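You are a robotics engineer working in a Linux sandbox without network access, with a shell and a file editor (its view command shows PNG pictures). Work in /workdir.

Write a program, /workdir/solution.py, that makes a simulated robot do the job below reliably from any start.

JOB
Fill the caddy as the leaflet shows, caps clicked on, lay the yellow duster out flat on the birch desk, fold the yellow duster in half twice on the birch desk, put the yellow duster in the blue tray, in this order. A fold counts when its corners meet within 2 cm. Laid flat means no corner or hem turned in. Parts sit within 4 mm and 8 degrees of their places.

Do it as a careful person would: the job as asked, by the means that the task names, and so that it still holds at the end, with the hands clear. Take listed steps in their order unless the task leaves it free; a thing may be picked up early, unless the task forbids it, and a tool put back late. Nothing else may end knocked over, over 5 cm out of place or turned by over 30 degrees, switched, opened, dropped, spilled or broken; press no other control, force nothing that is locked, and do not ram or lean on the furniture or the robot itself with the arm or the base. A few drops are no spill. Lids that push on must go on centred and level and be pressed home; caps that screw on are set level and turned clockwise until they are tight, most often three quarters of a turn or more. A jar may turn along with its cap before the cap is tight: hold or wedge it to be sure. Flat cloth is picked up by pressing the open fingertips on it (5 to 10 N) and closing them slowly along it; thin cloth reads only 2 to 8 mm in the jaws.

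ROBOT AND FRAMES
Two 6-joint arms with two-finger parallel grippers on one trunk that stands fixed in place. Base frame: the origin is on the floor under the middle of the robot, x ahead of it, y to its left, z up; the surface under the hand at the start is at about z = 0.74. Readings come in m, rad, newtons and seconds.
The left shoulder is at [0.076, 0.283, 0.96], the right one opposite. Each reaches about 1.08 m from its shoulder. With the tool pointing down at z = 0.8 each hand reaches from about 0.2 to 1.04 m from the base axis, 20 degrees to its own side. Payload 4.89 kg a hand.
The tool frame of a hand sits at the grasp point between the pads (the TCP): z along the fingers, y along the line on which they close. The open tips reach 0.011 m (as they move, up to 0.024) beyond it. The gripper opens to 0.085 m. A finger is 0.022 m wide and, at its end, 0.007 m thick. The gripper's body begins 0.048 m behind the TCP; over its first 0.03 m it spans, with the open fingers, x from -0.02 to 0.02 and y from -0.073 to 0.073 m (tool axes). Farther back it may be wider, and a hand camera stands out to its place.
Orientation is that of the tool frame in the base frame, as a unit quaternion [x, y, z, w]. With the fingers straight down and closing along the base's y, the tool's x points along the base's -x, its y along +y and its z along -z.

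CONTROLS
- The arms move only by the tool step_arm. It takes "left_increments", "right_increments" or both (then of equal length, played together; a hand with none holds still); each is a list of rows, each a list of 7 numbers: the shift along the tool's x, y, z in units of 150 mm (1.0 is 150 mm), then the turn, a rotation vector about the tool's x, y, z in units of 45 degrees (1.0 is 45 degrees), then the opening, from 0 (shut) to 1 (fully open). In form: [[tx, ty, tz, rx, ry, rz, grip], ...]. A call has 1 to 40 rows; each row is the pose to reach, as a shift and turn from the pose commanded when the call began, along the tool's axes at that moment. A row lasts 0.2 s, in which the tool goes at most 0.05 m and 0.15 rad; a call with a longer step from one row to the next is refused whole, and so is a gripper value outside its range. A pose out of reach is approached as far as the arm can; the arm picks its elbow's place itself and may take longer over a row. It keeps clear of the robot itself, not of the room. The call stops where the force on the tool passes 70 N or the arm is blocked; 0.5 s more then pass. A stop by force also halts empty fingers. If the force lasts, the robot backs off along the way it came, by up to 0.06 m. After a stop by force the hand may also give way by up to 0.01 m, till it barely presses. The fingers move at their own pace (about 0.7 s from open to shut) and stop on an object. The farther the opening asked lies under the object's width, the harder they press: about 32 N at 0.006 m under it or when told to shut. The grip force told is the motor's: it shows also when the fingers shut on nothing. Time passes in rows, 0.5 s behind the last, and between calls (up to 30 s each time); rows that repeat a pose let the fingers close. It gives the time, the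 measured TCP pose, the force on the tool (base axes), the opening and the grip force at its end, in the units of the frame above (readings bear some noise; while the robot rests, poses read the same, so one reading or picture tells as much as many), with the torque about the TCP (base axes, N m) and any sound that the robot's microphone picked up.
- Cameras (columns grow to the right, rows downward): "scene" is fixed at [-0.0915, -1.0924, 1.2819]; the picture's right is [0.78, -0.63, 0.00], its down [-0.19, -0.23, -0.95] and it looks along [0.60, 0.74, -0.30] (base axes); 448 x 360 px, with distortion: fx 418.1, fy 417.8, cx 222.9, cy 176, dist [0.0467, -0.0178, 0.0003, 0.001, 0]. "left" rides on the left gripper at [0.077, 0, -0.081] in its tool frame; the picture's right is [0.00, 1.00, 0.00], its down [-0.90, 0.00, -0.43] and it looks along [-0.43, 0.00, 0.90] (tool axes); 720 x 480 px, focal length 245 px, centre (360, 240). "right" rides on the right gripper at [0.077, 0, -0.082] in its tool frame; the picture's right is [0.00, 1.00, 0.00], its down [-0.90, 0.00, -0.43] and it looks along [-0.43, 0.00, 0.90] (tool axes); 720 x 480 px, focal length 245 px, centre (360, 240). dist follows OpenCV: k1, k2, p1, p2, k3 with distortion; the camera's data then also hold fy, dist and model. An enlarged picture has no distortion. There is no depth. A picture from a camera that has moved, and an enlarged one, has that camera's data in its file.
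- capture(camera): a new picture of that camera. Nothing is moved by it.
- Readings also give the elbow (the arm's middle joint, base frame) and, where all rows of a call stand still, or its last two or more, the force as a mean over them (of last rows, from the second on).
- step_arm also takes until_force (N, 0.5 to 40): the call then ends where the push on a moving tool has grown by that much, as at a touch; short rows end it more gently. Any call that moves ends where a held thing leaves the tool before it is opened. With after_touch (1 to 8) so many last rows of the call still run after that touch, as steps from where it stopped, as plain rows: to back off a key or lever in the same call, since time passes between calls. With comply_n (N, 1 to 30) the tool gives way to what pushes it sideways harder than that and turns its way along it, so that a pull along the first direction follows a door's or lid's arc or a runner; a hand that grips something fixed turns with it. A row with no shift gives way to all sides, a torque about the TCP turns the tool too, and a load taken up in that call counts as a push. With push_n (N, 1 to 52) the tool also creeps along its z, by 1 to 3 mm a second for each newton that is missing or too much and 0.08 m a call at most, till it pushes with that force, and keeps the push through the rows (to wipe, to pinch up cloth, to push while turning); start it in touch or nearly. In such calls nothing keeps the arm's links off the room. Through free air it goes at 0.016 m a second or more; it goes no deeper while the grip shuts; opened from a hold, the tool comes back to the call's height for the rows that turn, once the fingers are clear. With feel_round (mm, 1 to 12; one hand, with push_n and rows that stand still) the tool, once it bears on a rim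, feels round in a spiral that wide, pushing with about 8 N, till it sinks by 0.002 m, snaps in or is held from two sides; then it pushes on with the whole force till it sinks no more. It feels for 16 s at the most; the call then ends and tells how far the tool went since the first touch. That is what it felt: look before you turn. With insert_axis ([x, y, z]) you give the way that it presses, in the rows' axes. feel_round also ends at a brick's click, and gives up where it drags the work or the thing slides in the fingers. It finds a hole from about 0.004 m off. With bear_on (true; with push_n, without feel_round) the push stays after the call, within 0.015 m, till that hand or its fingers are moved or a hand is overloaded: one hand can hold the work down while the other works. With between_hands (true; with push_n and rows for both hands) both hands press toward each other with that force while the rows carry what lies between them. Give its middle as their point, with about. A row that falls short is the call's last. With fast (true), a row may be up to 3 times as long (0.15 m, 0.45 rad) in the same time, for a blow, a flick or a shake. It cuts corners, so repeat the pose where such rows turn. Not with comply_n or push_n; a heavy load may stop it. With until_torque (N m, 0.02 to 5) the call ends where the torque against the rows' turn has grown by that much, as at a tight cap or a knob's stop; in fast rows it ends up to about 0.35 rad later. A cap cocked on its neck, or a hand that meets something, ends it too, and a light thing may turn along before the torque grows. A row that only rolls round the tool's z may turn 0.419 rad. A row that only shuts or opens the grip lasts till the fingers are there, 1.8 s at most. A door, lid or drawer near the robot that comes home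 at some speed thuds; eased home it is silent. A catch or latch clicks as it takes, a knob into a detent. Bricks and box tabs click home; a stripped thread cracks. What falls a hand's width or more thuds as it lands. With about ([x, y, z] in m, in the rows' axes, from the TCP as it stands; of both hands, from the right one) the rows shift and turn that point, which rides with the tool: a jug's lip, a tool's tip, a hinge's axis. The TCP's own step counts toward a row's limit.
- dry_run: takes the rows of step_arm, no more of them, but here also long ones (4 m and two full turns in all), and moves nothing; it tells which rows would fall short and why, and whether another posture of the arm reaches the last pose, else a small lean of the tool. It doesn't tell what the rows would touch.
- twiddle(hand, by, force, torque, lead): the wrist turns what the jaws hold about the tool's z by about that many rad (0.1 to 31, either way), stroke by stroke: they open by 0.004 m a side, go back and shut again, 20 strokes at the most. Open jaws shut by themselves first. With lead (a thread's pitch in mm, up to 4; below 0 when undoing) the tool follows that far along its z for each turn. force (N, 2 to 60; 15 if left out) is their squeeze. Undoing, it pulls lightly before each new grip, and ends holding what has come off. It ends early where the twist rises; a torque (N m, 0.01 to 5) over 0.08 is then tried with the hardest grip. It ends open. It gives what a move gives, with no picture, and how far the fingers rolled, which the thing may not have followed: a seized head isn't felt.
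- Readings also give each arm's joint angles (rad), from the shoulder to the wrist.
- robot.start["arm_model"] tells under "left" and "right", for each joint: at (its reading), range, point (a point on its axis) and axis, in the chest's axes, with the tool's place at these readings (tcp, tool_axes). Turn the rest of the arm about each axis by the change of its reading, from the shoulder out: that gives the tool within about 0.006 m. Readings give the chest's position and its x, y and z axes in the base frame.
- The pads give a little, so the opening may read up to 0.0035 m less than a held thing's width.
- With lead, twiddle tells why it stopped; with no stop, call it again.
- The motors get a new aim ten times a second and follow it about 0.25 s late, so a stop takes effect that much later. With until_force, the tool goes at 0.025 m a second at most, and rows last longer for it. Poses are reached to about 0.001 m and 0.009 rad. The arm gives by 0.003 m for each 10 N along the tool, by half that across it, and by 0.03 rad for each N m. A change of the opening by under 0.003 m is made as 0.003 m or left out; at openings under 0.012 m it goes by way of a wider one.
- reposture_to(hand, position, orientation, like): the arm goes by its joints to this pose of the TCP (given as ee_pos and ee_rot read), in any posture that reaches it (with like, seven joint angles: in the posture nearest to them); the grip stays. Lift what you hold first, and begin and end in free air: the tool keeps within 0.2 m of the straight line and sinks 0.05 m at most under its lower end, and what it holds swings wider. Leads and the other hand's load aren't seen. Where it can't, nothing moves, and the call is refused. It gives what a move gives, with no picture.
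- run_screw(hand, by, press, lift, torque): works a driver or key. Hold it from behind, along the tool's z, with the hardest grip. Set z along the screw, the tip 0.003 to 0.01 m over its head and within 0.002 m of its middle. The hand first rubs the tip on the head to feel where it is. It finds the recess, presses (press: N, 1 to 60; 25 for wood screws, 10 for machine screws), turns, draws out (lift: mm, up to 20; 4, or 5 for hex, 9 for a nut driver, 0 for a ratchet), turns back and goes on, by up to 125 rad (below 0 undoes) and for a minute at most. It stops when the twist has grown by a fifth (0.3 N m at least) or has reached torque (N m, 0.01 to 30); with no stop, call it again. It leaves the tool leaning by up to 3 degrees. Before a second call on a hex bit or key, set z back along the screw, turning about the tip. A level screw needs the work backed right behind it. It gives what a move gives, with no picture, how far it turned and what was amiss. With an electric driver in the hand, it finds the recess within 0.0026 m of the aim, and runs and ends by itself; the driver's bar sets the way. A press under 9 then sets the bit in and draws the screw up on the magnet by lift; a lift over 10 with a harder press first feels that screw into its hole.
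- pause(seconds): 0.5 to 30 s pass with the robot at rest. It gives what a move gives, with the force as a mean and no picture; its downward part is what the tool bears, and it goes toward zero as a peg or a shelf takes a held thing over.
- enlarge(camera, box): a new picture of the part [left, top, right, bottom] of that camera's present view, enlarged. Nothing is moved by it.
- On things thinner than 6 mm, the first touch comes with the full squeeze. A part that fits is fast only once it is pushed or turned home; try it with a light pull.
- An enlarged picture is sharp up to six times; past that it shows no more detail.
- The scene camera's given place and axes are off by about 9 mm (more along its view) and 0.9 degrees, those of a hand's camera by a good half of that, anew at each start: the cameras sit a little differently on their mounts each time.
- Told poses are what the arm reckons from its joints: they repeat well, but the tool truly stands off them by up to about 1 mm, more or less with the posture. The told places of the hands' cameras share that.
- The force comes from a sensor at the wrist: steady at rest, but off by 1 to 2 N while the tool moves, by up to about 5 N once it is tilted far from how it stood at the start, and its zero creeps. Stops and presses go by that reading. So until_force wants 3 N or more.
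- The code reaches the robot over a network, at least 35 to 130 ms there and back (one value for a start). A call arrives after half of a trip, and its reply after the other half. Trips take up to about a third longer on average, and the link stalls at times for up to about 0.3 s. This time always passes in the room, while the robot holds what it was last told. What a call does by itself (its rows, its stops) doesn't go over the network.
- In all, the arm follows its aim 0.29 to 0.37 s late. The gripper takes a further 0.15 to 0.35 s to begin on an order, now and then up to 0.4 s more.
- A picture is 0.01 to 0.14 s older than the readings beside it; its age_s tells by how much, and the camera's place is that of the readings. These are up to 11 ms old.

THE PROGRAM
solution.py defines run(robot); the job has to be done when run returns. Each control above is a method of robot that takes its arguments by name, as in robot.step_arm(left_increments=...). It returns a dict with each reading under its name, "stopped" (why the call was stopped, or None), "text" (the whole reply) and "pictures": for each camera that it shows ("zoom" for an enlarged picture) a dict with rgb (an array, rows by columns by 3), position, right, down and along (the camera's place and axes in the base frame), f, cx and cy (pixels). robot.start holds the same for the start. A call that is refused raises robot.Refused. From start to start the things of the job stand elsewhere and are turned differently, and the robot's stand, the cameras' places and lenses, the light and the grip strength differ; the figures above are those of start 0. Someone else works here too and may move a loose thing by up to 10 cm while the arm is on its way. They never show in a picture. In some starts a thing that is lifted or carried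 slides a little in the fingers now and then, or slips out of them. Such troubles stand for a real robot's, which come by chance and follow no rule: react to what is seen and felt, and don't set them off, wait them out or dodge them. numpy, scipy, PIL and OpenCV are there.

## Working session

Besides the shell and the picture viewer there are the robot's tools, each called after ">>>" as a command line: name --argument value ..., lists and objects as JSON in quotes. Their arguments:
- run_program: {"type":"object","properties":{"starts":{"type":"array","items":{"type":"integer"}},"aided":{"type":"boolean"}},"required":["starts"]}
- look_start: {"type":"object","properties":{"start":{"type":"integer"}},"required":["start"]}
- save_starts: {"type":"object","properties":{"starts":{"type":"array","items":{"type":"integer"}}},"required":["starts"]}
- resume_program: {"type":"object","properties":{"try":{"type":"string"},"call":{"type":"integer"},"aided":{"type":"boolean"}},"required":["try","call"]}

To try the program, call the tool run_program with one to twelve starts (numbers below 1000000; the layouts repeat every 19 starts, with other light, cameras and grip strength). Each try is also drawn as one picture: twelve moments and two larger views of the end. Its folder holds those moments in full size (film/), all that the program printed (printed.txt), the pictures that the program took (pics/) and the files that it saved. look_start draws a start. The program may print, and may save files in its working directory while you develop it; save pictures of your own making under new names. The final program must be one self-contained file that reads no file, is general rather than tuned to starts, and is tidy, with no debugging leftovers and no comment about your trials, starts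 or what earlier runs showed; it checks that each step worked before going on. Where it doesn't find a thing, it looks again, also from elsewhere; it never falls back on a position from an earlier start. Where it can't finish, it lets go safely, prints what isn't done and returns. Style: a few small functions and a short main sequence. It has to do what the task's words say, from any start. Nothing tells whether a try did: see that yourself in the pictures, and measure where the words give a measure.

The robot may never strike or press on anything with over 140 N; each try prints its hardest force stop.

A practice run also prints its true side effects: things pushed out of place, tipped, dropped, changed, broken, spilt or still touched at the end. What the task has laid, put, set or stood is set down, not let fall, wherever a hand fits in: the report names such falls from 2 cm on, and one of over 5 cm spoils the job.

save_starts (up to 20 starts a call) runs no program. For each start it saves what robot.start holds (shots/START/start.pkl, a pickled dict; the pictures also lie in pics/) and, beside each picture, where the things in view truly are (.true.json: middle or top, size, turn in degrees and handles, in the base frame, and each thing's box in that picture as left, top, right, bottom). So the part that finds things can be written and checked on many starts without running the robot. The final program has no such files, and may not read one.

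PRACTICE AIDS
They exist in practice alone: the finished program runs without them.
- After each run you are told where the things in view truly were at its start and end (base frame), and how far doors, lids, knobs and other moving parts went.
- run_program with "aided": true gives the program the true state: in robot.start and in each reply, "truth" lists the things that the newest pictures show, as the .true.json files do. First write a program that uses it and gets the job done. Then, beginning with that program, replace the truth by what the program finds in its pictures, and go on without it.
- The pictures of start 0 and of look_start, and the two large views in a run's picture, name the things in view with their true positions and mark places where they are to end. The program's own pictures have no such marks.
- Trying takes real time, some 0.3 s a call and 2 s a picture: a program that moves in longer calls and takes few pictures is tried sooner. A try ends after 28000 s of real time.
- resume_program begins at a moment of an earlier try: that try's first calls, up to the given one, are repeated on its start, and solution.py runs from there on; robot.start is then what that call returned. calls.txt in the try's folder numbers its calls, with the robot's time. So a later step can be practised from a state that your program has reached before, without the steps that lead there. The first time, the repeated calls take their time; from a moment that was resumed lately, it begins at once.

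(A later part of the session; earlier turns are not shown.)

```bash
cd /workdir; ls; wc -l src/*; cat tools/build.sh
```

```text
__pycache__
old
pics
runs
shots
solution.py
src
start0
tools
view
   40 src/a_head.py
   83 src/b_view.py
  311 src/c_models.py
  125 src/d_arms.py
   69 src/dev.py
   59 src/e_survey.py
  292 src/f_caddy.py
  467 src/g_cloth.py
  217 src/h_fold.py
   11 src/x1.py
   12 src/x2.py
   10 src/x3.py
   13 src/x4.py
   31 src/x5.py
   17 src/x6.py
   23 src/x7.py
   10 src/x8.py
   16 src/x9.py
   28 src/z_main.py
 1834 total
#!/bin/bash
# usage: build.sh main.py
cd /workdir/src; cat a_head.py dev.py b_view.py c_models.py d_arms.py e_survey.py $(ls f_*.py g_*.py h_*.py 2>/dev/null) $1 > ../solution.py; python3 -m py_compile ../solution.py; python3 -m pyflakes ../solution.py 2>/dev/null
```

```bash
cd /workdir; cat src/a_head.py src/dev.py src/b_view.py src/z_main.py src/x9.py
```

```text
"""Fill the cleaning caddy, then lay the duster flat, fold it twice and put it in the tray."""
from dataclasses import dataclass
from itertools import count, product

import cv2
import numpy as np
from scipy import ndimage
from scipy.optimize import least_squares
from scipy.spatial.transform import Rotation

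DESK = 0.74
UP = np.array([0.0, 0.0, 1.0])
X, Y, Z, YAW, GAP = 0, 1, 2, 5, 6
RANDOM = np.random.default_rng(0)


class Trouble(Exception):
    """A step that could not be done."""


def norm(v):
    return np.linalg.norm(v, axis=-1)


def unit(v):
    return v / (norm(v)[..., None] + 1e-12)


def heading(v):
    return np.arctan2(v[1], v[0])


def towards(angle):
    return np.array([np.cos(angle), np.sin(angle), 0.0])


def wrap(angle):
    return (angle + np.pi) % (2 * np.pi) - np.pi


import time, pickle, builtins
LOG = open('log.txt', 'w'); TRUTH = []; T0 = time.time(); CALLS = [0]; SEEN = [-1]
def log(*a): builtins.print(' '.join(map(str, a)).replace('np.float64', '').replace('np.float32', ''), file=LOG, flush=True)
def r3(v, k=3): return np.round(np.asarray(v, float), k).tolist()
def note(arms, hand, n, q, m):
    r = arms.now; TRUTH[:] = r.get('truth', TRUTH)
    extra = [l[:100] for l in r['text'].split('\n') if not l.startswith(('t:', 'left_', 'right_', 'chest', 'left joints', 'right joints', 'stopped in'))]
    log(f"  #{CALLS[0]} t={r['t']} re={time.time()-T0:.0f} {hand[0]} n={n} aim={r3(q)} d={r3((m-q)[:3]*1000,1)} F={r[hand+'_contact_force']} op={r[hand+'_opening']} gf={r[hand+'_grasp_force']}", extra or '', ('STOP ' + r['stopped'][:70]) if r['stopped'] else '')
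def true(name):
    for t in TRUTH:
        if t['name'] == name and 'centre' in t: return t
class Counted:
    def __init__(s, robot): s.r = robot; s.start = robot.start; s.Refused = robot.Refused; TRUTH[:] = robot.start.get('truth', [])
    def __getattr__(s, k):
        def f(**kw):
            CALLS[0] += 1; return getattr(s.r, k)(**kw)
        return f
def snap(view, tag, marks=(), lines=()):
    im = np.clip(view.rgb[:, :, ::-1], 0, 255).astype(np.uint8).copy(); d = true('yellow duster')
    if d and 'own_corners' in d:
        for i, c in enumerate(d['own_corners']):
            u = view.project(np.array(c)).astype(int); cv2.circle(im, tuple(u), 4, (0, 0, 255), 1); cv2.putText(im, str(i), tuple(u + 6), 0, 0.5, (0, 0, 255), 1)
    for a, b in lines: cv2.line(im, tuple(view.project(a).astype(int)), tuple(view.project(b).astype(int)), (255, 0, 0), 2)
    for p in marks: cv2.circle(im, tuple(view.project(p).astype(int)), 0, (0, 255, 255), -1)
    cv2.imwrite(f'{tag}.jpg', im)


def gaps(tag):
    d = true('yellow duster')
    if d:
        c = np.array(d['own_corners']); log('GAPS', tag, [int(1000 * np.linalg.norm(c[i] - c[j])) for i, j in ((0, 1), (1, 2), (2, 3), (3, 0), (0, 2), (1, 3))], d['lies_open'], d['top_z'], d['own_corners'])


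NAMES = {'mister bottle': 'mister bottle', 'swab tube': 'swab tube', 'brush': 'dusting brush', 'air blower': 'air blower', 'mister cap': 'mister cap', 'tube cap': 'tube cap'}
def compare(tag, thing):
    if isinstance(thing, Caddy):
        t = true('cleaning caddy'); log('CMP', tag, 'caddy', r3(thing.middle), t and r3((thing.middle[:2] - t['centre'][:2]) * 1e3, 1), t and round(np.degrees(wrap(thing.yaw - np.radians(t['yaw']))), 1))
    else:
        t = true(NAMES[thing.solid.name]); log('CMP', tag, thing.solid.name, r3(thing.middle), t and r3(((thing.at(0.0405) if thing.solid is TUBE else thing.middle) - t['centre']) * 1e3, 1), 'tilt', round(np.degrees(thing.tilt)), t and t['tilt'])
def picture(view, tag, things, others=()):
    im = np.clip(view.rgb[:, :, ::-1], 0, 255).astype(np.uint8).copy()
    for t in things:
        s = sighted(t, view, [o for o in [*things, *others] if o is not t], 0.001)
        if s:
            for u in view.project(s[1]): cv2.circle(im, tuple(u.astype(int)), 1, (0, 255, 255), -1)
    SEEN[0] += 1; cv2.imwrite(f'p{SEEN[0]:02d}_{tag}.jpg', im)
def keep(views, solid, bench):
    SEEN[0] += 1; pickle.dump(dict(views=[(np.clip(v.rgb, 0, 255).astype(np.uint8), v.told_eye, v.told_axes, v.f, v.centre) for v in views], mount=View.mount, birch=View.birch, solid=solid.name, truth=list(TRUTH)), open(f'v{SEEN[0]:02d}.pkl', 'wb'))

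def state(arms, tag):
    v = arms.look(); SEEN[0] += 1; cv2.imwrite(f'c{SEEN[0]:02d}_{tag}.jpg', np.clip(v.rgb[:, :, ::-1], 0, 255).astype(np.uint8))
    d = true('yellow duster')
    if d:
        C = np.array(d['own_corners']); log('STATE', tag, np.round((C - [0, 0, DESK]) * 1e3).astype(int).tolist(), round(1e3 * norm(C[:, None] - C).max()), [(arms.now[h + '_opening'], arms.now[h + '_grasp_force']) for h in SIDES])


def side_look(arms, tag, at):
    r = arms.robot.capture(camera='scene'); p = r['pictures']['scene']; d = at - np.array(p['position'])
    u = np.array([p['cx'], p['cy']]) + p['f'] * np.array([d @ p['right'], d @ p['down']]) / (d @ p['along'])
    u = np.clip(u, (70, 70), np.array(p['rgb'].shape[1::-1]) - 70)
    r = arms.robot.enlarge(camera='scene', box=[int(v) for v in (*(u - 70), *(u + 70))]); SEEN[0] += 1
    cv2.imwrite(f'c{SEEN[0]:02d}_{tag}.jpg', r['pictures']['zoom']['rgb'][:, :, ::-1])


def zoom(v, corners, tag):
    SEEN[0] += 1
    pickle.dump((corners, true('yellow duster'), np.clip(v.rgb, 0, 255).astype(np.uint8), v.eye, v.axes, v.f, v.centre), open(f'z{SEEN[0]}_{tag}.pkl', 'wb'))


# ---------------------------------------------------------------- pictures

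CAMERA = np.array([0.077, 0, -0.081])


class View:
    """A picture of the left hand's camera. Its mount error and the desk's colour are shared."""
    mount = np.zeros(6)
    birch = np.ones(3)

    def __init__(self, picture, place, turn):
        self.rgb = cv2.GaussianBlur(picture["rgb"].astype(np.float32), (0, 0), 0.9)
        self.told_eye = place + turn.apply(CAMERA)
        self.told_axes = np.array([picture[k] for k in ("right", "down", "along")])
        self.f, self.centre = picture["f"], np.array([picture["cx"], picture["cy"]])
        self.masks = {}

    @property
    def eye(self):
        return self.told_eye + View.mount[:3] @ self.told_axes

    @property
    def axes(self):
        return Rotation.from_rotvec(View.mount[3:]).as_matrix().T @ self.told_axes

    def project(self, points):
        seen = (points - self.eye) @ self.axes.T
        return self.centre + self.f * seen[..., :2] / np.maximum(seen[..., 2:], 1e-3)

    def on_plane(self, pixels, z):
        rays = np.c_[(pixels - self.centre) / self.f, np.ones(len(pixels))] @ self.axes
        return self.eye + rays * ((z - self.eye[2]) / np.minimum(rays[:, 2], -1e-3))[:, None]

    def mask(self, colour):
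        if not self.masks:
            red, green, blue = np.log((self.rgb + 4) / (View.birch + 4)).transpose(2, 0, 1)
            for name, mask in colours(red - green, blue - green, green).items():
                self.masks[name] = cv2.morphologyEx(mask.astype(np.float32), cv2.MORPH_OPEN, np.ones((3, 3)))
        return self.masks[colour]

    def colours_at(self, points):
        return self.rgb[tuple(np.clip(self.project(points)[:, ::-1].astype(int), 0, np.array(self.rgb.shape[:2]) - 1).T)]

    def shows(self, colour, points):
        """1 where the points have this colour, 0 where they have another, 0.5 where they can't be seen."""
        mask, pixels = self.mask(colour), self.project(points)
        inside = ((pixels >= 0) & (pixels < mask.shape[::-1])).all(-1)
        column, row = np.moveaxis(np.where(inside[..., None], pixels, 0).astype(int), -1, 0)
        return np.where(inside, mask[row, column], 0.5)

    def explain(self, hull, colours):
        """Take a thing's pixels out of these colours' masks, so that nothing else is seen in them."""
        for colour in colours:
            cv2.fillConvexPoly(self.mask(colour), cv2.convexHull(self.project(hull).astype(np.int32)), 0.5)

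    def edges(self, pixels, normals, reach):
        """The strongest edge near each pixel along its normal, and how clear it is (0 to 1)."""
        steps = np.linspace(-reach, reach, 41)
        places = (pixels[:, None] + normals[:, None] * steps[:, None] - 0.5).astype(np.float32)
        strip = cv2.remap(self.rgb, places[..., 0], places[..., 1], cv2.INTER_LINEAR, borderValue=(np.nan,) * 3)
        slope = np.nan_to_num(norm(ndimage.gaussian_filter1d(strip, max(1, 20 / reach), axis=1, order=1))) * 20 / reach
        peak = (slope[:, 1:-1] >= slope[:, :-2]) & (slope[:, 1:-1] >= slope[:, 2:])
        best = (peak * (np.sqrt(slope) * np.exp(-(steps / reach) ** 2))[:, 1:-1]).argmax(1) + 1
        before, at, after = (slope[np.arange(len(best)), best + k] for k in (-1, 0, 1))
        between = np.clip(0.5 * (before - after) / np.minimum(before - 2 * at + after, -1e-6), -1, 1)
        return pixels + normals * (steps[best] + between * reach / 20)[:, None], np.clip(at / 4 - 0.25, 0, 1) * peak.any(1)


def colours(warm, cool, light):
    """Colour masks from log ratios to the desk: red to green, blue to green, and green itself."""
    return {
        "birch": (abs(warm) < 0.12) & (abs(cool) < 0.13) & (light > -0.6),
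        "clutter": (cool > 0.13) | (abs(warm) > 0.3),
        "yellow": (-cool - 1.5 * warm > 0.24) & (abs(warm) < 0.25) & (cool < -0.2) & (light > -2.3),
        "red": warm > 0.42,
        "green": (warm < -0.27) & (cool < 0.08),
        "blue": (cool > 0.42) & (warm < -0.33) | (cool > 0.39) & (warm < -0.12) & (light < -0.45),
        "white": (warm > -0.21) & (warm < -0.05) & (cool > 0.05) & (cool < 0.28) & (light > -0.55),
        "brown": (warm > -0.04) & (warm < 0.16) & (abs(cool) < 0.14) & (light < -0.33),
        "dark": (warm > -0.23) & (warm < 0.05) & (cool > 0.1) & (cool < 0.36) & (light < -0.38),
    }


# ---------------------------------------------------------------- the job

def withdraw(arms):
    """Set down whatever a hand still holds, and lift both hands clear."""
    for hand in SIDES:
        if arms.now[hand + "_grasp_force"] > 5 and arms.now[hand + "_opening"] > 0.001:
            arms.move(**{hand: [but(arms.aim[hand], z=TOUCH, gap=0.0)]}, step=0.005, until_force=5)
            arms.move(**{hand: [but(arms.aim[hand], gap=0.06)] * 2})
    together(arms, [{hand: lifted(p, 0.95) for hand, p in arms.aim.items()}])


def run(robot):
    robot = Counted(robot)  # dev
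    arms, undone = Arms(robot), "filling the caddy and putting the duster away"
    try:
        park(arms)
        bench = Bench(meet_caddy(arms), {}, {}, [])
        log('MOUNT', View.mount.tolist(), View.birch.tolist())  # dev
        survey(arms, bench)
        fill_caddy(arms, bench)
        undone = "putting the duster away"
        log('FILLED', CALLS[0], arms.now['t'], r3(bench.caddy.middle), round(bench.caddy.yaw, 3))  # dev
        put_duster_away(arms, Lane(bench.things()))
        print("Done.")
    except (Trouble, robot.Refused) as trouble:
        print(f"Not done: {undone} ({trouble}).")
        import traceback; log(traceback.format_exc())  # dev
    withdraw(arms)
PATIENCE = 450


def run(robot):
    arms = Arms(Counted(robot)); park(arms)
    try:
        things = []
        caddy = meet_caddy(arms); log('MOUNT', View.mount.tolist(), View.birch.tolist(), caddy.middle.tolist(), caddy.yaw)
        for solid in ORDER:
            if t := true(NAMES[solid.name]): things.append(Part(solid, np.array(t['centre']) - UP * solid.length / 2, UP))
        things += [caddy] + [Part(s, np.r_[caddy.at(HOLES[s][0])[:2], FLOOR], UP) for s in HOLES]
        put_duster_away(arms, Lane(things))
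    except Trouble as trouble:
        log('TROUBLE', trouble)
    except Exception:
        import traceback; log(traceback.format_exc())
```

```bash
cd /workdir; cat src/g_cloth.py
```

```text
# ---------------------------------------------------------------- the duster

SIDE = 0.35
NIP, PINCH = 0.04, 0.05
PATIENCE = 1000
TOUCH = DESK + 0.026
CELL = 0.005
GRID = np.stack(np.meshgrid(np.arange(0.37, 0.95, CELL), np.arange(-0.5, 0.7, CELL), [DESK], indexing="ij"), -1)[:, :, 0]


@dataclass
class Tip:
    """A point of the duster's outline that juts out, the outline both ways from it, and how much it looks like a corner."""
    place: np.ndarray
    inward: np.ndarray
    angle: float
    ways: tuple
    corner: float

    def inset(self, gap):
        """How far in it is pinched; the wide pinch reaches past a corner that is turned in."""
        return 0.033 if gap == NIP else 0.042 if self.corner > 0.5 else 0.052

    def grip(self, gap):
        return Grip(self.place + self.inset(gap) * self.inward, self.inward, gap)


@dataclass
class Grip:
    """Where the cloth is pinched: a nip keeps to one layer of a heap, the wider pinch creases it less."""
    place: np.ndarray
    inward: np.ndarray
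    gap: float = NIP


class Lane:
    """The clear strip of desk on which the duster is worked, and what stands beside it."""

    def __init__(self, things):
        self.things, self.blocked = things, np.zeros(GRID.shape[:2], bool)
        self.middle, self.edge, self.room = np.array([0.63, 0.06, DESK]), 0.42, None

    def update(self, view):
        hidden = ndimage.binary_dilation(view.shows("yellow", GRID) > 0, iterations=3)
        self.blocked = ndimage.binary_opening(np.where(hidden, self.blocked, view.shows("birch", GRID) == 0), np.ones((5, 5)))
        self.room = ndimage.distance_transform_edt(~self.blocked) * CELL
        xs, ys = GRID[:, 0, X], GRID[0, :, Y]
        across = ndimage.distance_transform_edt(~self.blocked[(xs > 0.48) & (xs < 0.82)].any(0))
        best = np.argmax(across * (abs(ys - 0.06) < 0.13))
        self.edge = desk_edge(view, ys[best])
        self.middle = np.array([max(self.edge + 0.205, 0.62), ys[best], DESK])
        log('lane', r3(self.middle), across[best] * CELL, round(self.edge, 4))  # dev

    def distance(self, points):
        """Whatever is neither bare desk nor duster counts as 3 cm high."""
        cells = (points[:, :2] - GRID[0, 0, :2]).T / CELL
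        return np.hypot(ndimage.map_coordinates(self.room, cells, order=1), np.maximum(points[:, Z] - DESK - 0.03, 0))

    def admits(self, hand, hand_pose):
        return reaches(hand, lifted(hand_pose, 0.84)) and clearance(hand_pose, [self, *self.things]) > 0.005


def desk_edge(view, y):
    """The x at which the picture, beside the duster, turns most sharply from the floor to the lighter desk."""
    xs = np.arange(0.37, 0.48, 0.0005)
    points = np.stack(np.meshgrid(xs, y + np.linspace(-0.3, 0.3, 90), [DESK], indexing="ij"), -1)[:, :, 0]
    light = view.colours_at(points.reshape(-1, 3))[:, 0].reshape(len(xs), -1)
    bare = view.shows("yellow", points).max(0) < 1
    return xs[(ndimage.gaussian_filter1d(light, 3, axis=0, order=1) @ bare).argmax()]


def outline_of(view, colour, z):
    """The outline of the largest patch of this colour, anticlockwise, with a point every 2 mm."""
    mask = cv2.morphologyEx(view.mask(colour).astype(np.uint8), cv2.MORPH_CLOSE, np.ones((5, 5)))
    contours = cv2.findContours(mask, cv2.RETR_EXTERNAL, cv2.CHAIN_APPROX_NONE)[0]
    if not contours:
        return None
    points = view.on_plane(max(contours, key=cv2.contourArea)[:, 0] + 0.5, z)
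    points = ndimage.gaussian_filter1d(points, 1.0, axis=0, mode="wrap")[::1 if area(points) > 0 else -1]
    closed = np.vstack([points, points[:1]])
    along = np.r_[0, np.cumsum(norm(np.diff(closed, axis=0)))]
    return np.transpose([np.interp(np.arange(0, along[-1], 0.002), along, column) for column in closed.T])


def area(outline):
    return cv2.contourArea(outline[:, :2].astype(np.float32), True)


def straight_run(points):
    """How far the points go on nearly straight from the first: the index of the last of them."""
    for count in range(6, len(points) // 2):
        chord = points[count] - points[0]
        if abs(np.cross(unit(chord), points[:count] - points[0])[:, 2]).max() > 0.003 + 0.03 * norm(chord):
            break
    return int(((points[:count] - points[0]) @ unit(points[count * 2 // 3] - points[0])).argmax())


def bends_of(outline):
    """The inner angle at each point of the outline, and the direction that halves it."""
    ahead, behind = (unit(np.roll(outline, k, 0) - outline) for k in (-14, 14))
    return np.arctan2(np.cross(ahead, behind)[:, 2], (ahead * behind).sum(1)) % (2 * np.pi), unit(ahead + behind)


def tips_of(outline):
    tips, (angles, inwards) = [], bends_of(outline)
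    for k in np.flatnonzero((angles == ndimage.minimum_filter1d(angles, 21, mode="wrap")) & (angles < 2.6)):
        ways = np.roll(outline, -k, 0), np.roll(outline, -k - 1, 0)[::-1]
        edges = [way[:straight_run(way) + 1] for way in ways]
        first, second = (unit(edge[min(len(edge) - 1, 25)] - edge[min(len(edge) - 2, 3)]) for edge in edges)
        angle = np.arccos(first @ second)
        corner = np.exp(-((angle - np.pi / 2) / 0.2) ** 2) * min(1, min(map(len, edges)) / 30)
        tips.append(Tip(outline[k], inwards[k], angle, ways, corner))
    return tips


def pairs_of(tips, gap):
    """Pairs of grips with their worth: the two ends of a hem, a corner and a point along its edge, a corner and any tip."""
    for tip in tips:
        first = tip.grip(gap)
        for way, sense in zip(tip.ways, (1, -1)):
            edge = way[:straight_run(way) + 1]
            end = min(tips, key=lambda other: norm(other.place - edge[-1]))
            if norm(end.place - edge[-1]) < 0.025:
                edge = edge[:norm(edge - end.place).argmin() + 1]
            length = norm(edge[-1] - edge[0])
            if not 0.2 < length < 0.375:
                edge = way[:np.argmax(norm(way - tip.place) > 0.24) + 1]
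            along = unit(edge[-1] - edge[max(0, len(edge) - 30)])
            across = sense * np.cross(UP, along)
            if 0.31 < length < 0.375 and end.angle < 2.0:
                inward = unit(unit(across - along) + end.inward)
                second = Grip(edge[-1] + end.inset(gap) * inward, inward, gap)
                yield 2 * tip.corner + end.corner + (0.5 if length > 0.335 else -0.4), "hem", first, second
            if len(edge) > 1:
                turned_in = np.clip(min(SIDE - length, length - 0.215), 0, None) * (end.corner > 0.5)
                second = Grip(edge[-1] - (gap / 2 + turned_in) * along + (gap - 0.01) * across, across, gap)
                worth, kind = (2 * tip.corner, "part") if 0.2 < length < 0.375 else (1.5 * tip.corner - 0.4, "side")
                yield worth + length, kind, first, second
        for other in tips:
            if 0.2 < norm(other.place - tip.place) < 0.42:
                diagonal = unit(other.place - tip.place) @ tip.inward > 0.985
                yield 1.5 * tip.corner - 0.35 - 0.5 * diagonal, "any", first, other.grip(gap)


def line_of(poses):
    """The middle of the line between the two hands, its angle from the y axis and its length."""
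    between = (poses["left"] - poses["right"])[:2]
    return (poses["left"] + poses["right"])[:3] / 2, wrap(heading(between) - np.pi / 2), norm(between)


def swung(poses, middle, z, slant=0.0, width=None, lean=0.0):
    """The two hands moved as one, so that the line between them has this middle, height and slant."""
    _, old_slant, old_width = line_of(poses)
    half = (width or old_width) / 2 * towards(slant + np.pi / 2)
    return {hand: pose(np.r_[middle[:2], z] + SIDES[hand] * half, p[YAW] + slant - old_slant, p[GAP], (0, -lean))
            for hand, p in poses.items()}


def apart(poses):
    """The gap between the two hands and their cameras, seen from above."""
    left, right = ([p[:3], p[:3] + 0.065 * attitude(p).apply([1, 0, 0])] for p in poses.values())
    return min(norm((a - b)[:2]) for a in left for b in right) - 0.125


def under_forearm(hand, place, other):
    """Whether a hand at `other` would stand in the way of the arm that reaches to `place`."""
    forward, offset = unit((place - (0.06, 0.42 * SIDES[hand], 0)) * (1, 1, 0)), other - place
    return offset @ forward < 0.08 and -SIDES[hand] * np.cross(forward, offset)[2] < 0.11 + 0.05 * (offset @ forward < -0.05)


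def by_hand(*grips):
    return dict(zip(SIDES, sorted(grips, key=lambda grip: -grip.place[Y])))


def poses_at(grip):
    """The hand's poses over a grip at which the fingers close along its direction."""
    yaws = (heading(grip.inward) + np.pi / 2) % np.pi + np.pi * np.arange(-2, 2)
    return [pose((*grip.place[:2], TOUCH + 0.003), yaw, grip.gap) for yaw in sorted(yaws, key=abs)]


def hands_for(lane, grips, way):
    """Poses of the two hands at their grips from which they can go the way; None if there are none."""
    places = [grip.place for grip in grips.values()]
    if under_forearm("left", *places) or under_forearm("right", *places[::-1]):
        return None
    choices = [[p for p in poses_at(grips[hand]) if lane.admits(hand, p)] for hand in SIDES]
    options = [dict(zip(SIDES, pair)) for pair in product(*choices)]
    for poses in sorted(options, key=lambda poses: -min(apart(poses), 0.06)):
        if apart(poses) > 0 and all(lane.admits(hand, step[hand]) for step in way(poses) for hand in SIDES):
            return poses


def together(arms, steps, **options):
    return arms.move(**{hand: [step[hand] for step in steps] for hand in steps[0]}, **options)


def touch_down(arms, poses):
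    """Set the fingertips on the cloth. False where something else is in the way."""
    floor = {hand: but(p, z=DESK + fingertip(p[GAP])) for hand, p in poses.items()}
    if not together(arms, [{hand: but(p, z=z) for hand, p in poses.items()} for z in (max(0.8, min(arms.aim[h][Z] for h in poses)), 0.795)]):
        return False
    together(arms, [floor], step=0.005, until_force=7)
    return all(arms.aim[hand][Z] < floor[hand][Z] + 0.024 for hand in poses)


def work_fingers(arms, shifts, gap, push):
    """Open or close the fingers slowly while their tips press on the cloth, each hand shifting by its shift."""
    start = {hand: arms.aim[hand] for hand in shifts}
    steps = []
    for part in (0, 0, *np.linspace(0, 1, 1 + round(max(abs(p[GAP] - gap) for p in start.values()) / 0.005)), 1):
        gaps = {hand: p[GAP] + (gap - p[GAP]) * part for hand, p in start.items()}
        steps.append({h: but(p, shifts[h] * part + UP * (fingertip(gaps[h]) - fingertip(p[GAP])), gap=gaps[h]) for h, p in start.items()})
    together(arms, steps, push_n=push)


def pinch(arms, poses, inwards, tries=3, push=8):
    """Pinch up a pleat; a hand with an inward direction keeps its inner finger still. True if all hands hold."""
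    together(arms, [{hand: but(p, z=0.89) for hand, p in poses.items()}])
    for attempt in range(tries):
        if not touch_down(arms, poses):
            return False
        work_fingers(arms, {hand: inwards[hand] * p[GAP] / 2 for hand, p in poses.items()}, 0.0, push)
        together(arms, [{hand: but(arms.aim[hand], 0.006 * UP) for hand in poses}])
        log('PINCH', attempt, [(h[0], arms.now[h + '_opening'], arms.now[h + '_grasp_force']) for h in poses])  # dev
        poses = {h: but(p, 0.004 * inwards[h], gap=p[GAP] + 0.01) for h, p in poses.items() if arms.now[h + "_opening"] < 0.0017}
        if not poses:
            return True
    return False


def let_go(arms):
    """Open the hands and lift them off the desk."""
    for attempt in range(3):
        low = {hand: but(p, gap=max(PINCH, p[GAP])) for hand, p in arms.aim.items() if p[Z] < 0.88 or p[GAP] < 0.01}
        if not low or together(arms, [low, {hand: lifted(p, 0.89) for hand, p in low.items()}]):
            return


def make_way(arms, hand):
    """Before the right hand works alone, the left one leaves its lookout."""
    if hand == "right":
        arms.move(left=[pose((0.5, 0.5, 1.1))])


def look_down(arms, middle):
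    let_go(arms)
    together(arms, [{"left": pose((middle[X] - 0.02, middle[Y], 1.14)), "right": pose((0.5, middle[Y] - 0.4, 1.0), gap=PINCH)}])
    return arms.look([144, 0, 576, 288])


def shove(arms, start, start_yaw, end, end_yaw, aside=None):
    """Press open fingertips on the cloth and shove and turn it over the desk.

    The left hand does it alone, or it stands `aside` from the middle, in axes that turn along, and the right one opposite.
    """
    def hands_at(part, heights):
        place, yaw = (1 - part) * start[:2] + part * end[:2], (1 - part) * start_yaw + part * end_yaw
        offset = Rotation.from_rotvec(UP * yaw).apply(aside or (0, 0, 0))
        return {hand: pose(np.r_[place, z] + SIDES[hand] * offset, yaw) for hand, z in heights.items()}

    above = hands_at(0, dict.fromkeys(SIDES if aside else ["left"], 0.89))
    if together(arms, [above]) and touch_down(arms, above):
        heights = {hand: arms.aim[hand][Z] for hand in above}
        parts = np.linspace(0, 1, 2 + int(abs(end_yaw - start_yaw) / 0.13))
        together(arms, [hands_at(part, heights) for part in (0, *parts, 1)], step=0.015, push_n=8)


def turn_across(arms, lane, outline, first, second):
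    """Shove the duster to the lane's middle and turn it till the grips lie side by side.

    Gives the turn, or None where it is too small for two hands.
    """
    angle = -wrap(2 * heading(first.place - second.place) - np.pi) / 2
    contour = outline[:, :2].astype(np.float32)
    moments = cv2.moments(contour)
    middle = np.array([moments["m10"], moments["m01"]]) / moments["m00"]
    if all(cv2.pointPolygonTest(contour, middle + out * towards((np.pi - angle) / 2)[:2], False) > 0 for out in (-0.15, 0.15)):
        shove(arms, middle, -angle / 2, lane.middle, angle / 2, (0, 0.1, 0))
        return Rotation.from_rotvec(UP * angle)


def trail_out(arms, lane, outline):
    """Lift the duster by one point and trail it over the desk, so that its lowest corner comes to lie alone."""
    grips = [Grip(tip.place + 0.028 * tip.inward, tip.inward) for tip in RANDOM.permutation(tips_of(outline))]
    options = [(hand, grip, p) for grip in grips for hand in SIDES for p in poses_at(grip) if lane.admits(hand, p)]
    grip = Grip(0.7 * outline.mean(0) + 0.3 * RANDOM.choice(outline), towards(RANDOM.uniform(0, np.pi)))
    options += [(hand, grip, p) for hand in SIDES for p in poses_at(grip) if reaches(hand, p) and clearance(p, lane.things) > 0.005]
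    if not options:
        raise Trouble("the duster lies where no hand can take it")
    hand, grip, start = options[0]
    log('  pair 0 trail', hand, r3(grip.place[:2]))  # dev
    make_way(arms, hand)
    drawn = towards(0.8 * SIDES[hand])
    if held := pinch(arms, {hand: start}, {hand: grip.inward}):
        top, end, lean = lane.middle - 0.19 * drawn, lane.middle + 0.19 * drawn, 0.6 * np.cross(drawn * (1, -1, 0), UP)
        way = (top, 1.2, lean), (top, 1.2, lean), (top, 1.14, lean), (end - 0.06 * drawn, 0.81, (0, 0)), (end, TOUCH + 0.012, (0, 0))
        arms.move(**{hand: [but(arms.aim[hand], z=0.92)] + [pose((*place[:2], z), 0.0, 0.0, lean) for place, z, lean in way]})
    return drawn if held else None


def spread(arms, lane, first, second, slack):
    """Lift the duster by a corner and a second grip, let it hang free and draw it out with the held hem leading.

    Gives the way it was drawn, or None where the hands can't take it so.
    """
    grips = by_hand(first, second)
    normal = np.cross(grips["left"].place - grips["right"].place, UP)
    homeward = not slack and (first.inward + second.inward) @ normal > 0
    drawn, lean = towards(np.pi * homeward), 0.75 * homeward

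    def way(poses):
        width = min(line_of(poses)[2], 0.32)
        middle = lane.middle + (0, np.sign((first.place - second.place)[Y]) * max(0, 0.275 - width) / 2, 0)
        return [swung(poses, middle + along * drawn, z, 0, width, lean * (z > 1)) for along, z in
                ((-0.195, 1.13), (-0.195, 1.09), (0.06, 0.82), (0.14, TOUCH + 0.024), (0.125, TOUCH + 0.002))]

    if not (poses := hands_for(lane, grips, way)):
        return None
    if not pinch(arms, poses, {hand: grip.inward for hand, grip in grips.items()}):
        return 0 * drawn
    held, top = dict(arms.aim), line_of(way(poses)[0])[0]
    middle, slant, width = line_of(held)
    width = min(width, 0.32)
    together(arms, [swung(held, middle, 0.82, slant, width)] + [
        swung(held, middle + (top - middle) * part, 0.84 + 0.29 * min(1, 1.4 * part), slant * (1 - part), width, lean * part)
        for part in (0.25, 0.5, 0.75, 1, 1, 1)])
    if slack and width < 0.31:
        together(arms, [swung(held, top, 1.13, 0, min(0.32, width + 0.1))], step=0.004, until_force=3)
        held = swung(held, top, 1.13, 0, line_of(arms.aim)[2] - 0.006)
    log('HANG', homeward, round(width, 3), round(line_of(held)[2], 3), [(arms.now[h + '_opening'], arms.now[h + '_grasp_force']) for h in SIDES])  # dev
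    together(arms, way(held)[1:-1])
    together(arms, way(held)[-1:], step=0.004, until_force=8)
    outward = {hand: -(first.gap / 2 + 0.009) * towards(heading(grip.inward) - slant) for hand, grip in grips.items()}
    work_fingers(arms, {hand: 0.012 * drawn + outward[hand] for hand in grips}, first.gap + 0.01, 5)
    return drawn


def corners_of(outline):
    """Where the sides of a four-sided outline cross: at the near right, far right, far left and near left."""
    rough = cv2.boxPoints(cv2.minAreaRect(outline[:, :2].astype(np.float32)))
    marks = np.sort([norm(outline[:, :2] - corner).argmin() for corner in rough])
    lines = []
    for start, end in zip(marks, np.r_[marks[1:], marks[0] + len(outline)]):
        side = outline[np.linspace(start, end, 41)[3:-3].astype(int) % len(outline), :2]
        normal = np.linalg.svd(side - side.mean(0))[2][1]
        lines.append(np.r_[normal, -normal @ side.mean(0)])
    crossings = np.cross(np.roll(lines, 1, 0), lines)
    corners = np.c_[crossings[:, :2] / (crossings[:, 2:] + 1e-9), np.full(4, DESK)]
    return np.roll(corners, -corners.sum(1).argmin(), 0)


def missing(outline):
    """How far the outline stays from each of its corners; a blunt corner counts for more."""
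    distances = norm((outline[:, None] - corners_of(outline))[..., :2])
    angles = np.where(distances < distances.min(0) + 0.02, bends_of(outline)[0][:, None], np.pi).min(0)
    return distances.min(0) + 0.014 * np.maximum(angles - 1.85, 0)


def is_sheet(outline, length, width, slack):
    """Whether the outline is that of a rectangle, so long and so wide, with its corners out."""
    corners, size = corners_of(outline), 1.011 * np.array([length, width] * 2)
    sides, excess = norm(np.roll(corners, -1, 0) - corners), (area(outline) - size[0] * size[1]) / size.max()
    log('sheet', r3(sides, 4), r3(missing(outline)), round(area(outline) / length / width, 3), r3(corners[:, :2]))  # dev
    return max(*abs(sides - size), *missing(outline), abs(excess) / 1.2) < slack


def axis_of(corners):
    return unit(corners[1] - corners[0] + corners[2] - corners[3])


def see_cloth(arms, lane):
    for shift in ((0, 0, 0), (-0.1, 0.2, 0), (-0.1, -0.2, 0)):
        view = look_down(arms, lane.middle + shift)
        lane.update(view)
        outline = outline_of(view, "yellow", DESK + 0.003)
        d = true('yellow duster'); SEEN[0] += 1; snap(view, f'look{SEEN[0]}'); log('LOOK', SEEN[0], 'call', CALLS[0], 't', arms.now['t'], d and (d['lies_open'], d['top_z'], d['own_corners']))  # dev
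        if outline is not None:
            pickle.dump((outline, d, np.clip(view.rgb, 0, 255).astype(np.uint8), view.eye, view.axes, view.f, view.centre), open(f'o{SEEN[0]}.pkl', 'wb'))  # dev
            return outline
    raise Trouble("the duster wasn't found")


def open_out(arms, lane, outline, drawn, stale, may_turn=True):
    """One step toward a flat duster, by the most promising grips; the staler the work, the freer the choice."""
    tips, gap = tips_of(outline), PINCH if area(outline) > 0.7 * SIDE ** 2 else NIP
    log('  tips', stale, [(r3(t.place[:2]), round(np.degrees(t.angle)), round(t.corner, 2)) for t in tips])  # dev
    if drawn is None or not tips:
        return trail_out(arms, lane, outline)
    min(tips, key=lambda tip: tip.place @ drawn).corner += 0.4 * norm(drawn)
    pairs = sorted((pair for pair in pairs_of(tips, gap) if pair[0] > 0.3), key=lambda pair: (0.3 + 0.3 * stale) * RANDOM.random() - pair[0])
    for worth, kind, first, second in pairs:
        if may_turn and pairs[0][0] > max(2, worth + 0.5):
            may_turn = False
            if (turn := turn_across(arms, lane, outline, *pairs[0][2:])) is not None:
                log('  pair', round(pairs[0][0], 2), 'rot', r3(pairs[0][2].place[:2]), r3(pairs[0][3].place[:2]))  # dev
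                return open_out(arms, lane, see_cloth(arms, lane), turn.apply(drawn), stale, False)
        if (result := spread(arms, lane, first, second, kind in ("side", "any"))) is not None:
            log('  pair', round(worth, 2), kind, r3(first.place[:2]), r3(second.place[:2]))  # dev
            return result
    return trail_out(arms, lane, outline)


def faults_of(outline):
    """Each corner with the way to the middle, and how far the cloth falls short of a full square there."""
    corners, box = corners_of(outline), cv2.boxPoints(cv2.minAreaRect(outline[:, :2].astype(np.float32)))
    return list(zip(corners, unit(corners.mean(0) - corners), missing(outline) + norm(corners[:, None, :2] - box).min(1) / 2))


def brush_corners(arms, lane, outline):
    """Brush outward just over the cloth, so that corners that are turned up fall open. Gives the new outline."""
    for k in range(4):
        corner, inward, fault = faults_of(outline)[k]
        hand, grip = "left" if inward[Y] < 0 else "right", Grip(corner + 0.01 * inward, inward, 0.012)
        ends = [but(p, z=DESK + fingertip(p[GAP]) + 0.0045) for p in poses_at(grip) if lane.admits(hand, p)]
        if 0.011 < fault < 0.055 and ends:
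            start = but(ends[0], (0.02 + 1.4 * fault) * inward)
            make_way(arms, hand)
            if arms.move(**{hand: [but(start, z=0.89), but(start, z=0.785)]}):
                arms.move(**{hand: [start, start, ends[0], but(ends[0], -0.004 * UP)]}, step=0.005, until_force=7)
            log('BRUSHED', hand, r3(corner), round(fault, 3))  # dev
            arms.move(**{hand: [but(arms.aim[hand], z=0.89)]})
            outline = see_cloth(arms, lane)
    return outline


def draw_over_edge(arms, lane, outline):
    """Shove the worst corner well over the desk's edge, where what is tucked under falls open, and draw the duster back."""
    _, inward, fault = max(faults_of(outline), key=lambda fault: fault[2])
    corners, overhang = corners_of(outline), np.clip(0.025 + 1.4 * fault, 0.05, 0.08)
    log('SCRAPE', r3(inward), [round(f[2], 3) for f in faults_of(outline)])  # dev
    if inward[X] < 0 and fault > 0.016:
        angle = -np.sign(inward[Y]) * np.pi / 2 - heading(axis_of(corners))
        shove(arms, corners.mean(0), -angle / 2, lane.middle, angle / 2, (0, 0.1, 0))
        corners = corners_of(see_cloth(arms, lane))
    along, edge = axis_of(corners), np.array([lane.edge, lane.middle[Y], DESK])
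    shove(arms, corners[[0, 3]].mean(0) + (overhang + 0.03) * along, heading(along), edge + (0.03, 0, 0), 0.0, (0, 0.11, 0))
    let_go(arms)
    shove(arms, edge + (0.28 - overhang, 0, 0), 0.0, edge + (0.33, 0, 0), 0.0, (0, 0.11, 0))
    return see_cloth(arms, lane)


def dress(arms, lane, outline, slack):
    """Bring out the corners of a duster that is nearly flat, and draw it smooth. Gives its outline."""
    for work, good in zip((brush_corners, draw_over_edge) * 2, (0.009, 0.009, slack, slack)):
        if is_sheet(outline, SIDE, SIDE, 0.05) and not is_sheet(outline, SIDE, SIDE, good):
            outline = work(arms, lane, outline)
    return outline


def lay_flat(arms, lane):
    """Open the duster out till it lies flat and square in the lane."""
    drawn, widest, stale, slack = None, 0.0, 0, 0.0125
    while arms.now["t"] < PATIENCE:
        outline = see_cloth(arms, lane)
        corners, share = corners_of(outline), area(outline) / SIDE ** 2
        if share > 0.94 and norm(corners.mean(0) - lane.middle) < 0.08 and abs(heading(axis_of(corners))) < 0.2:
            outline = dress(arms, lane, outline, slack)
            if is_sheet(outline, SIDE, SIDE, slack):
                return
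            slack = min(slack + 0.001, 0.018)
        widest, stale = (share, 0) if share > 1.1 * widest else (widest, stale + 1)
        if stale > (3 if widest < 0.75 else 6):
            drawn, widest, stale = None, 0.0, 0
        elif share > 0.9:
            drawn = np.zeros(3)
        drawn = open_out(arms, lane, outline, drawn, stale * (0.3 if share > 0.9 else 1))
    raise Trouble("the duster couldn't be laid flat and folded")
```

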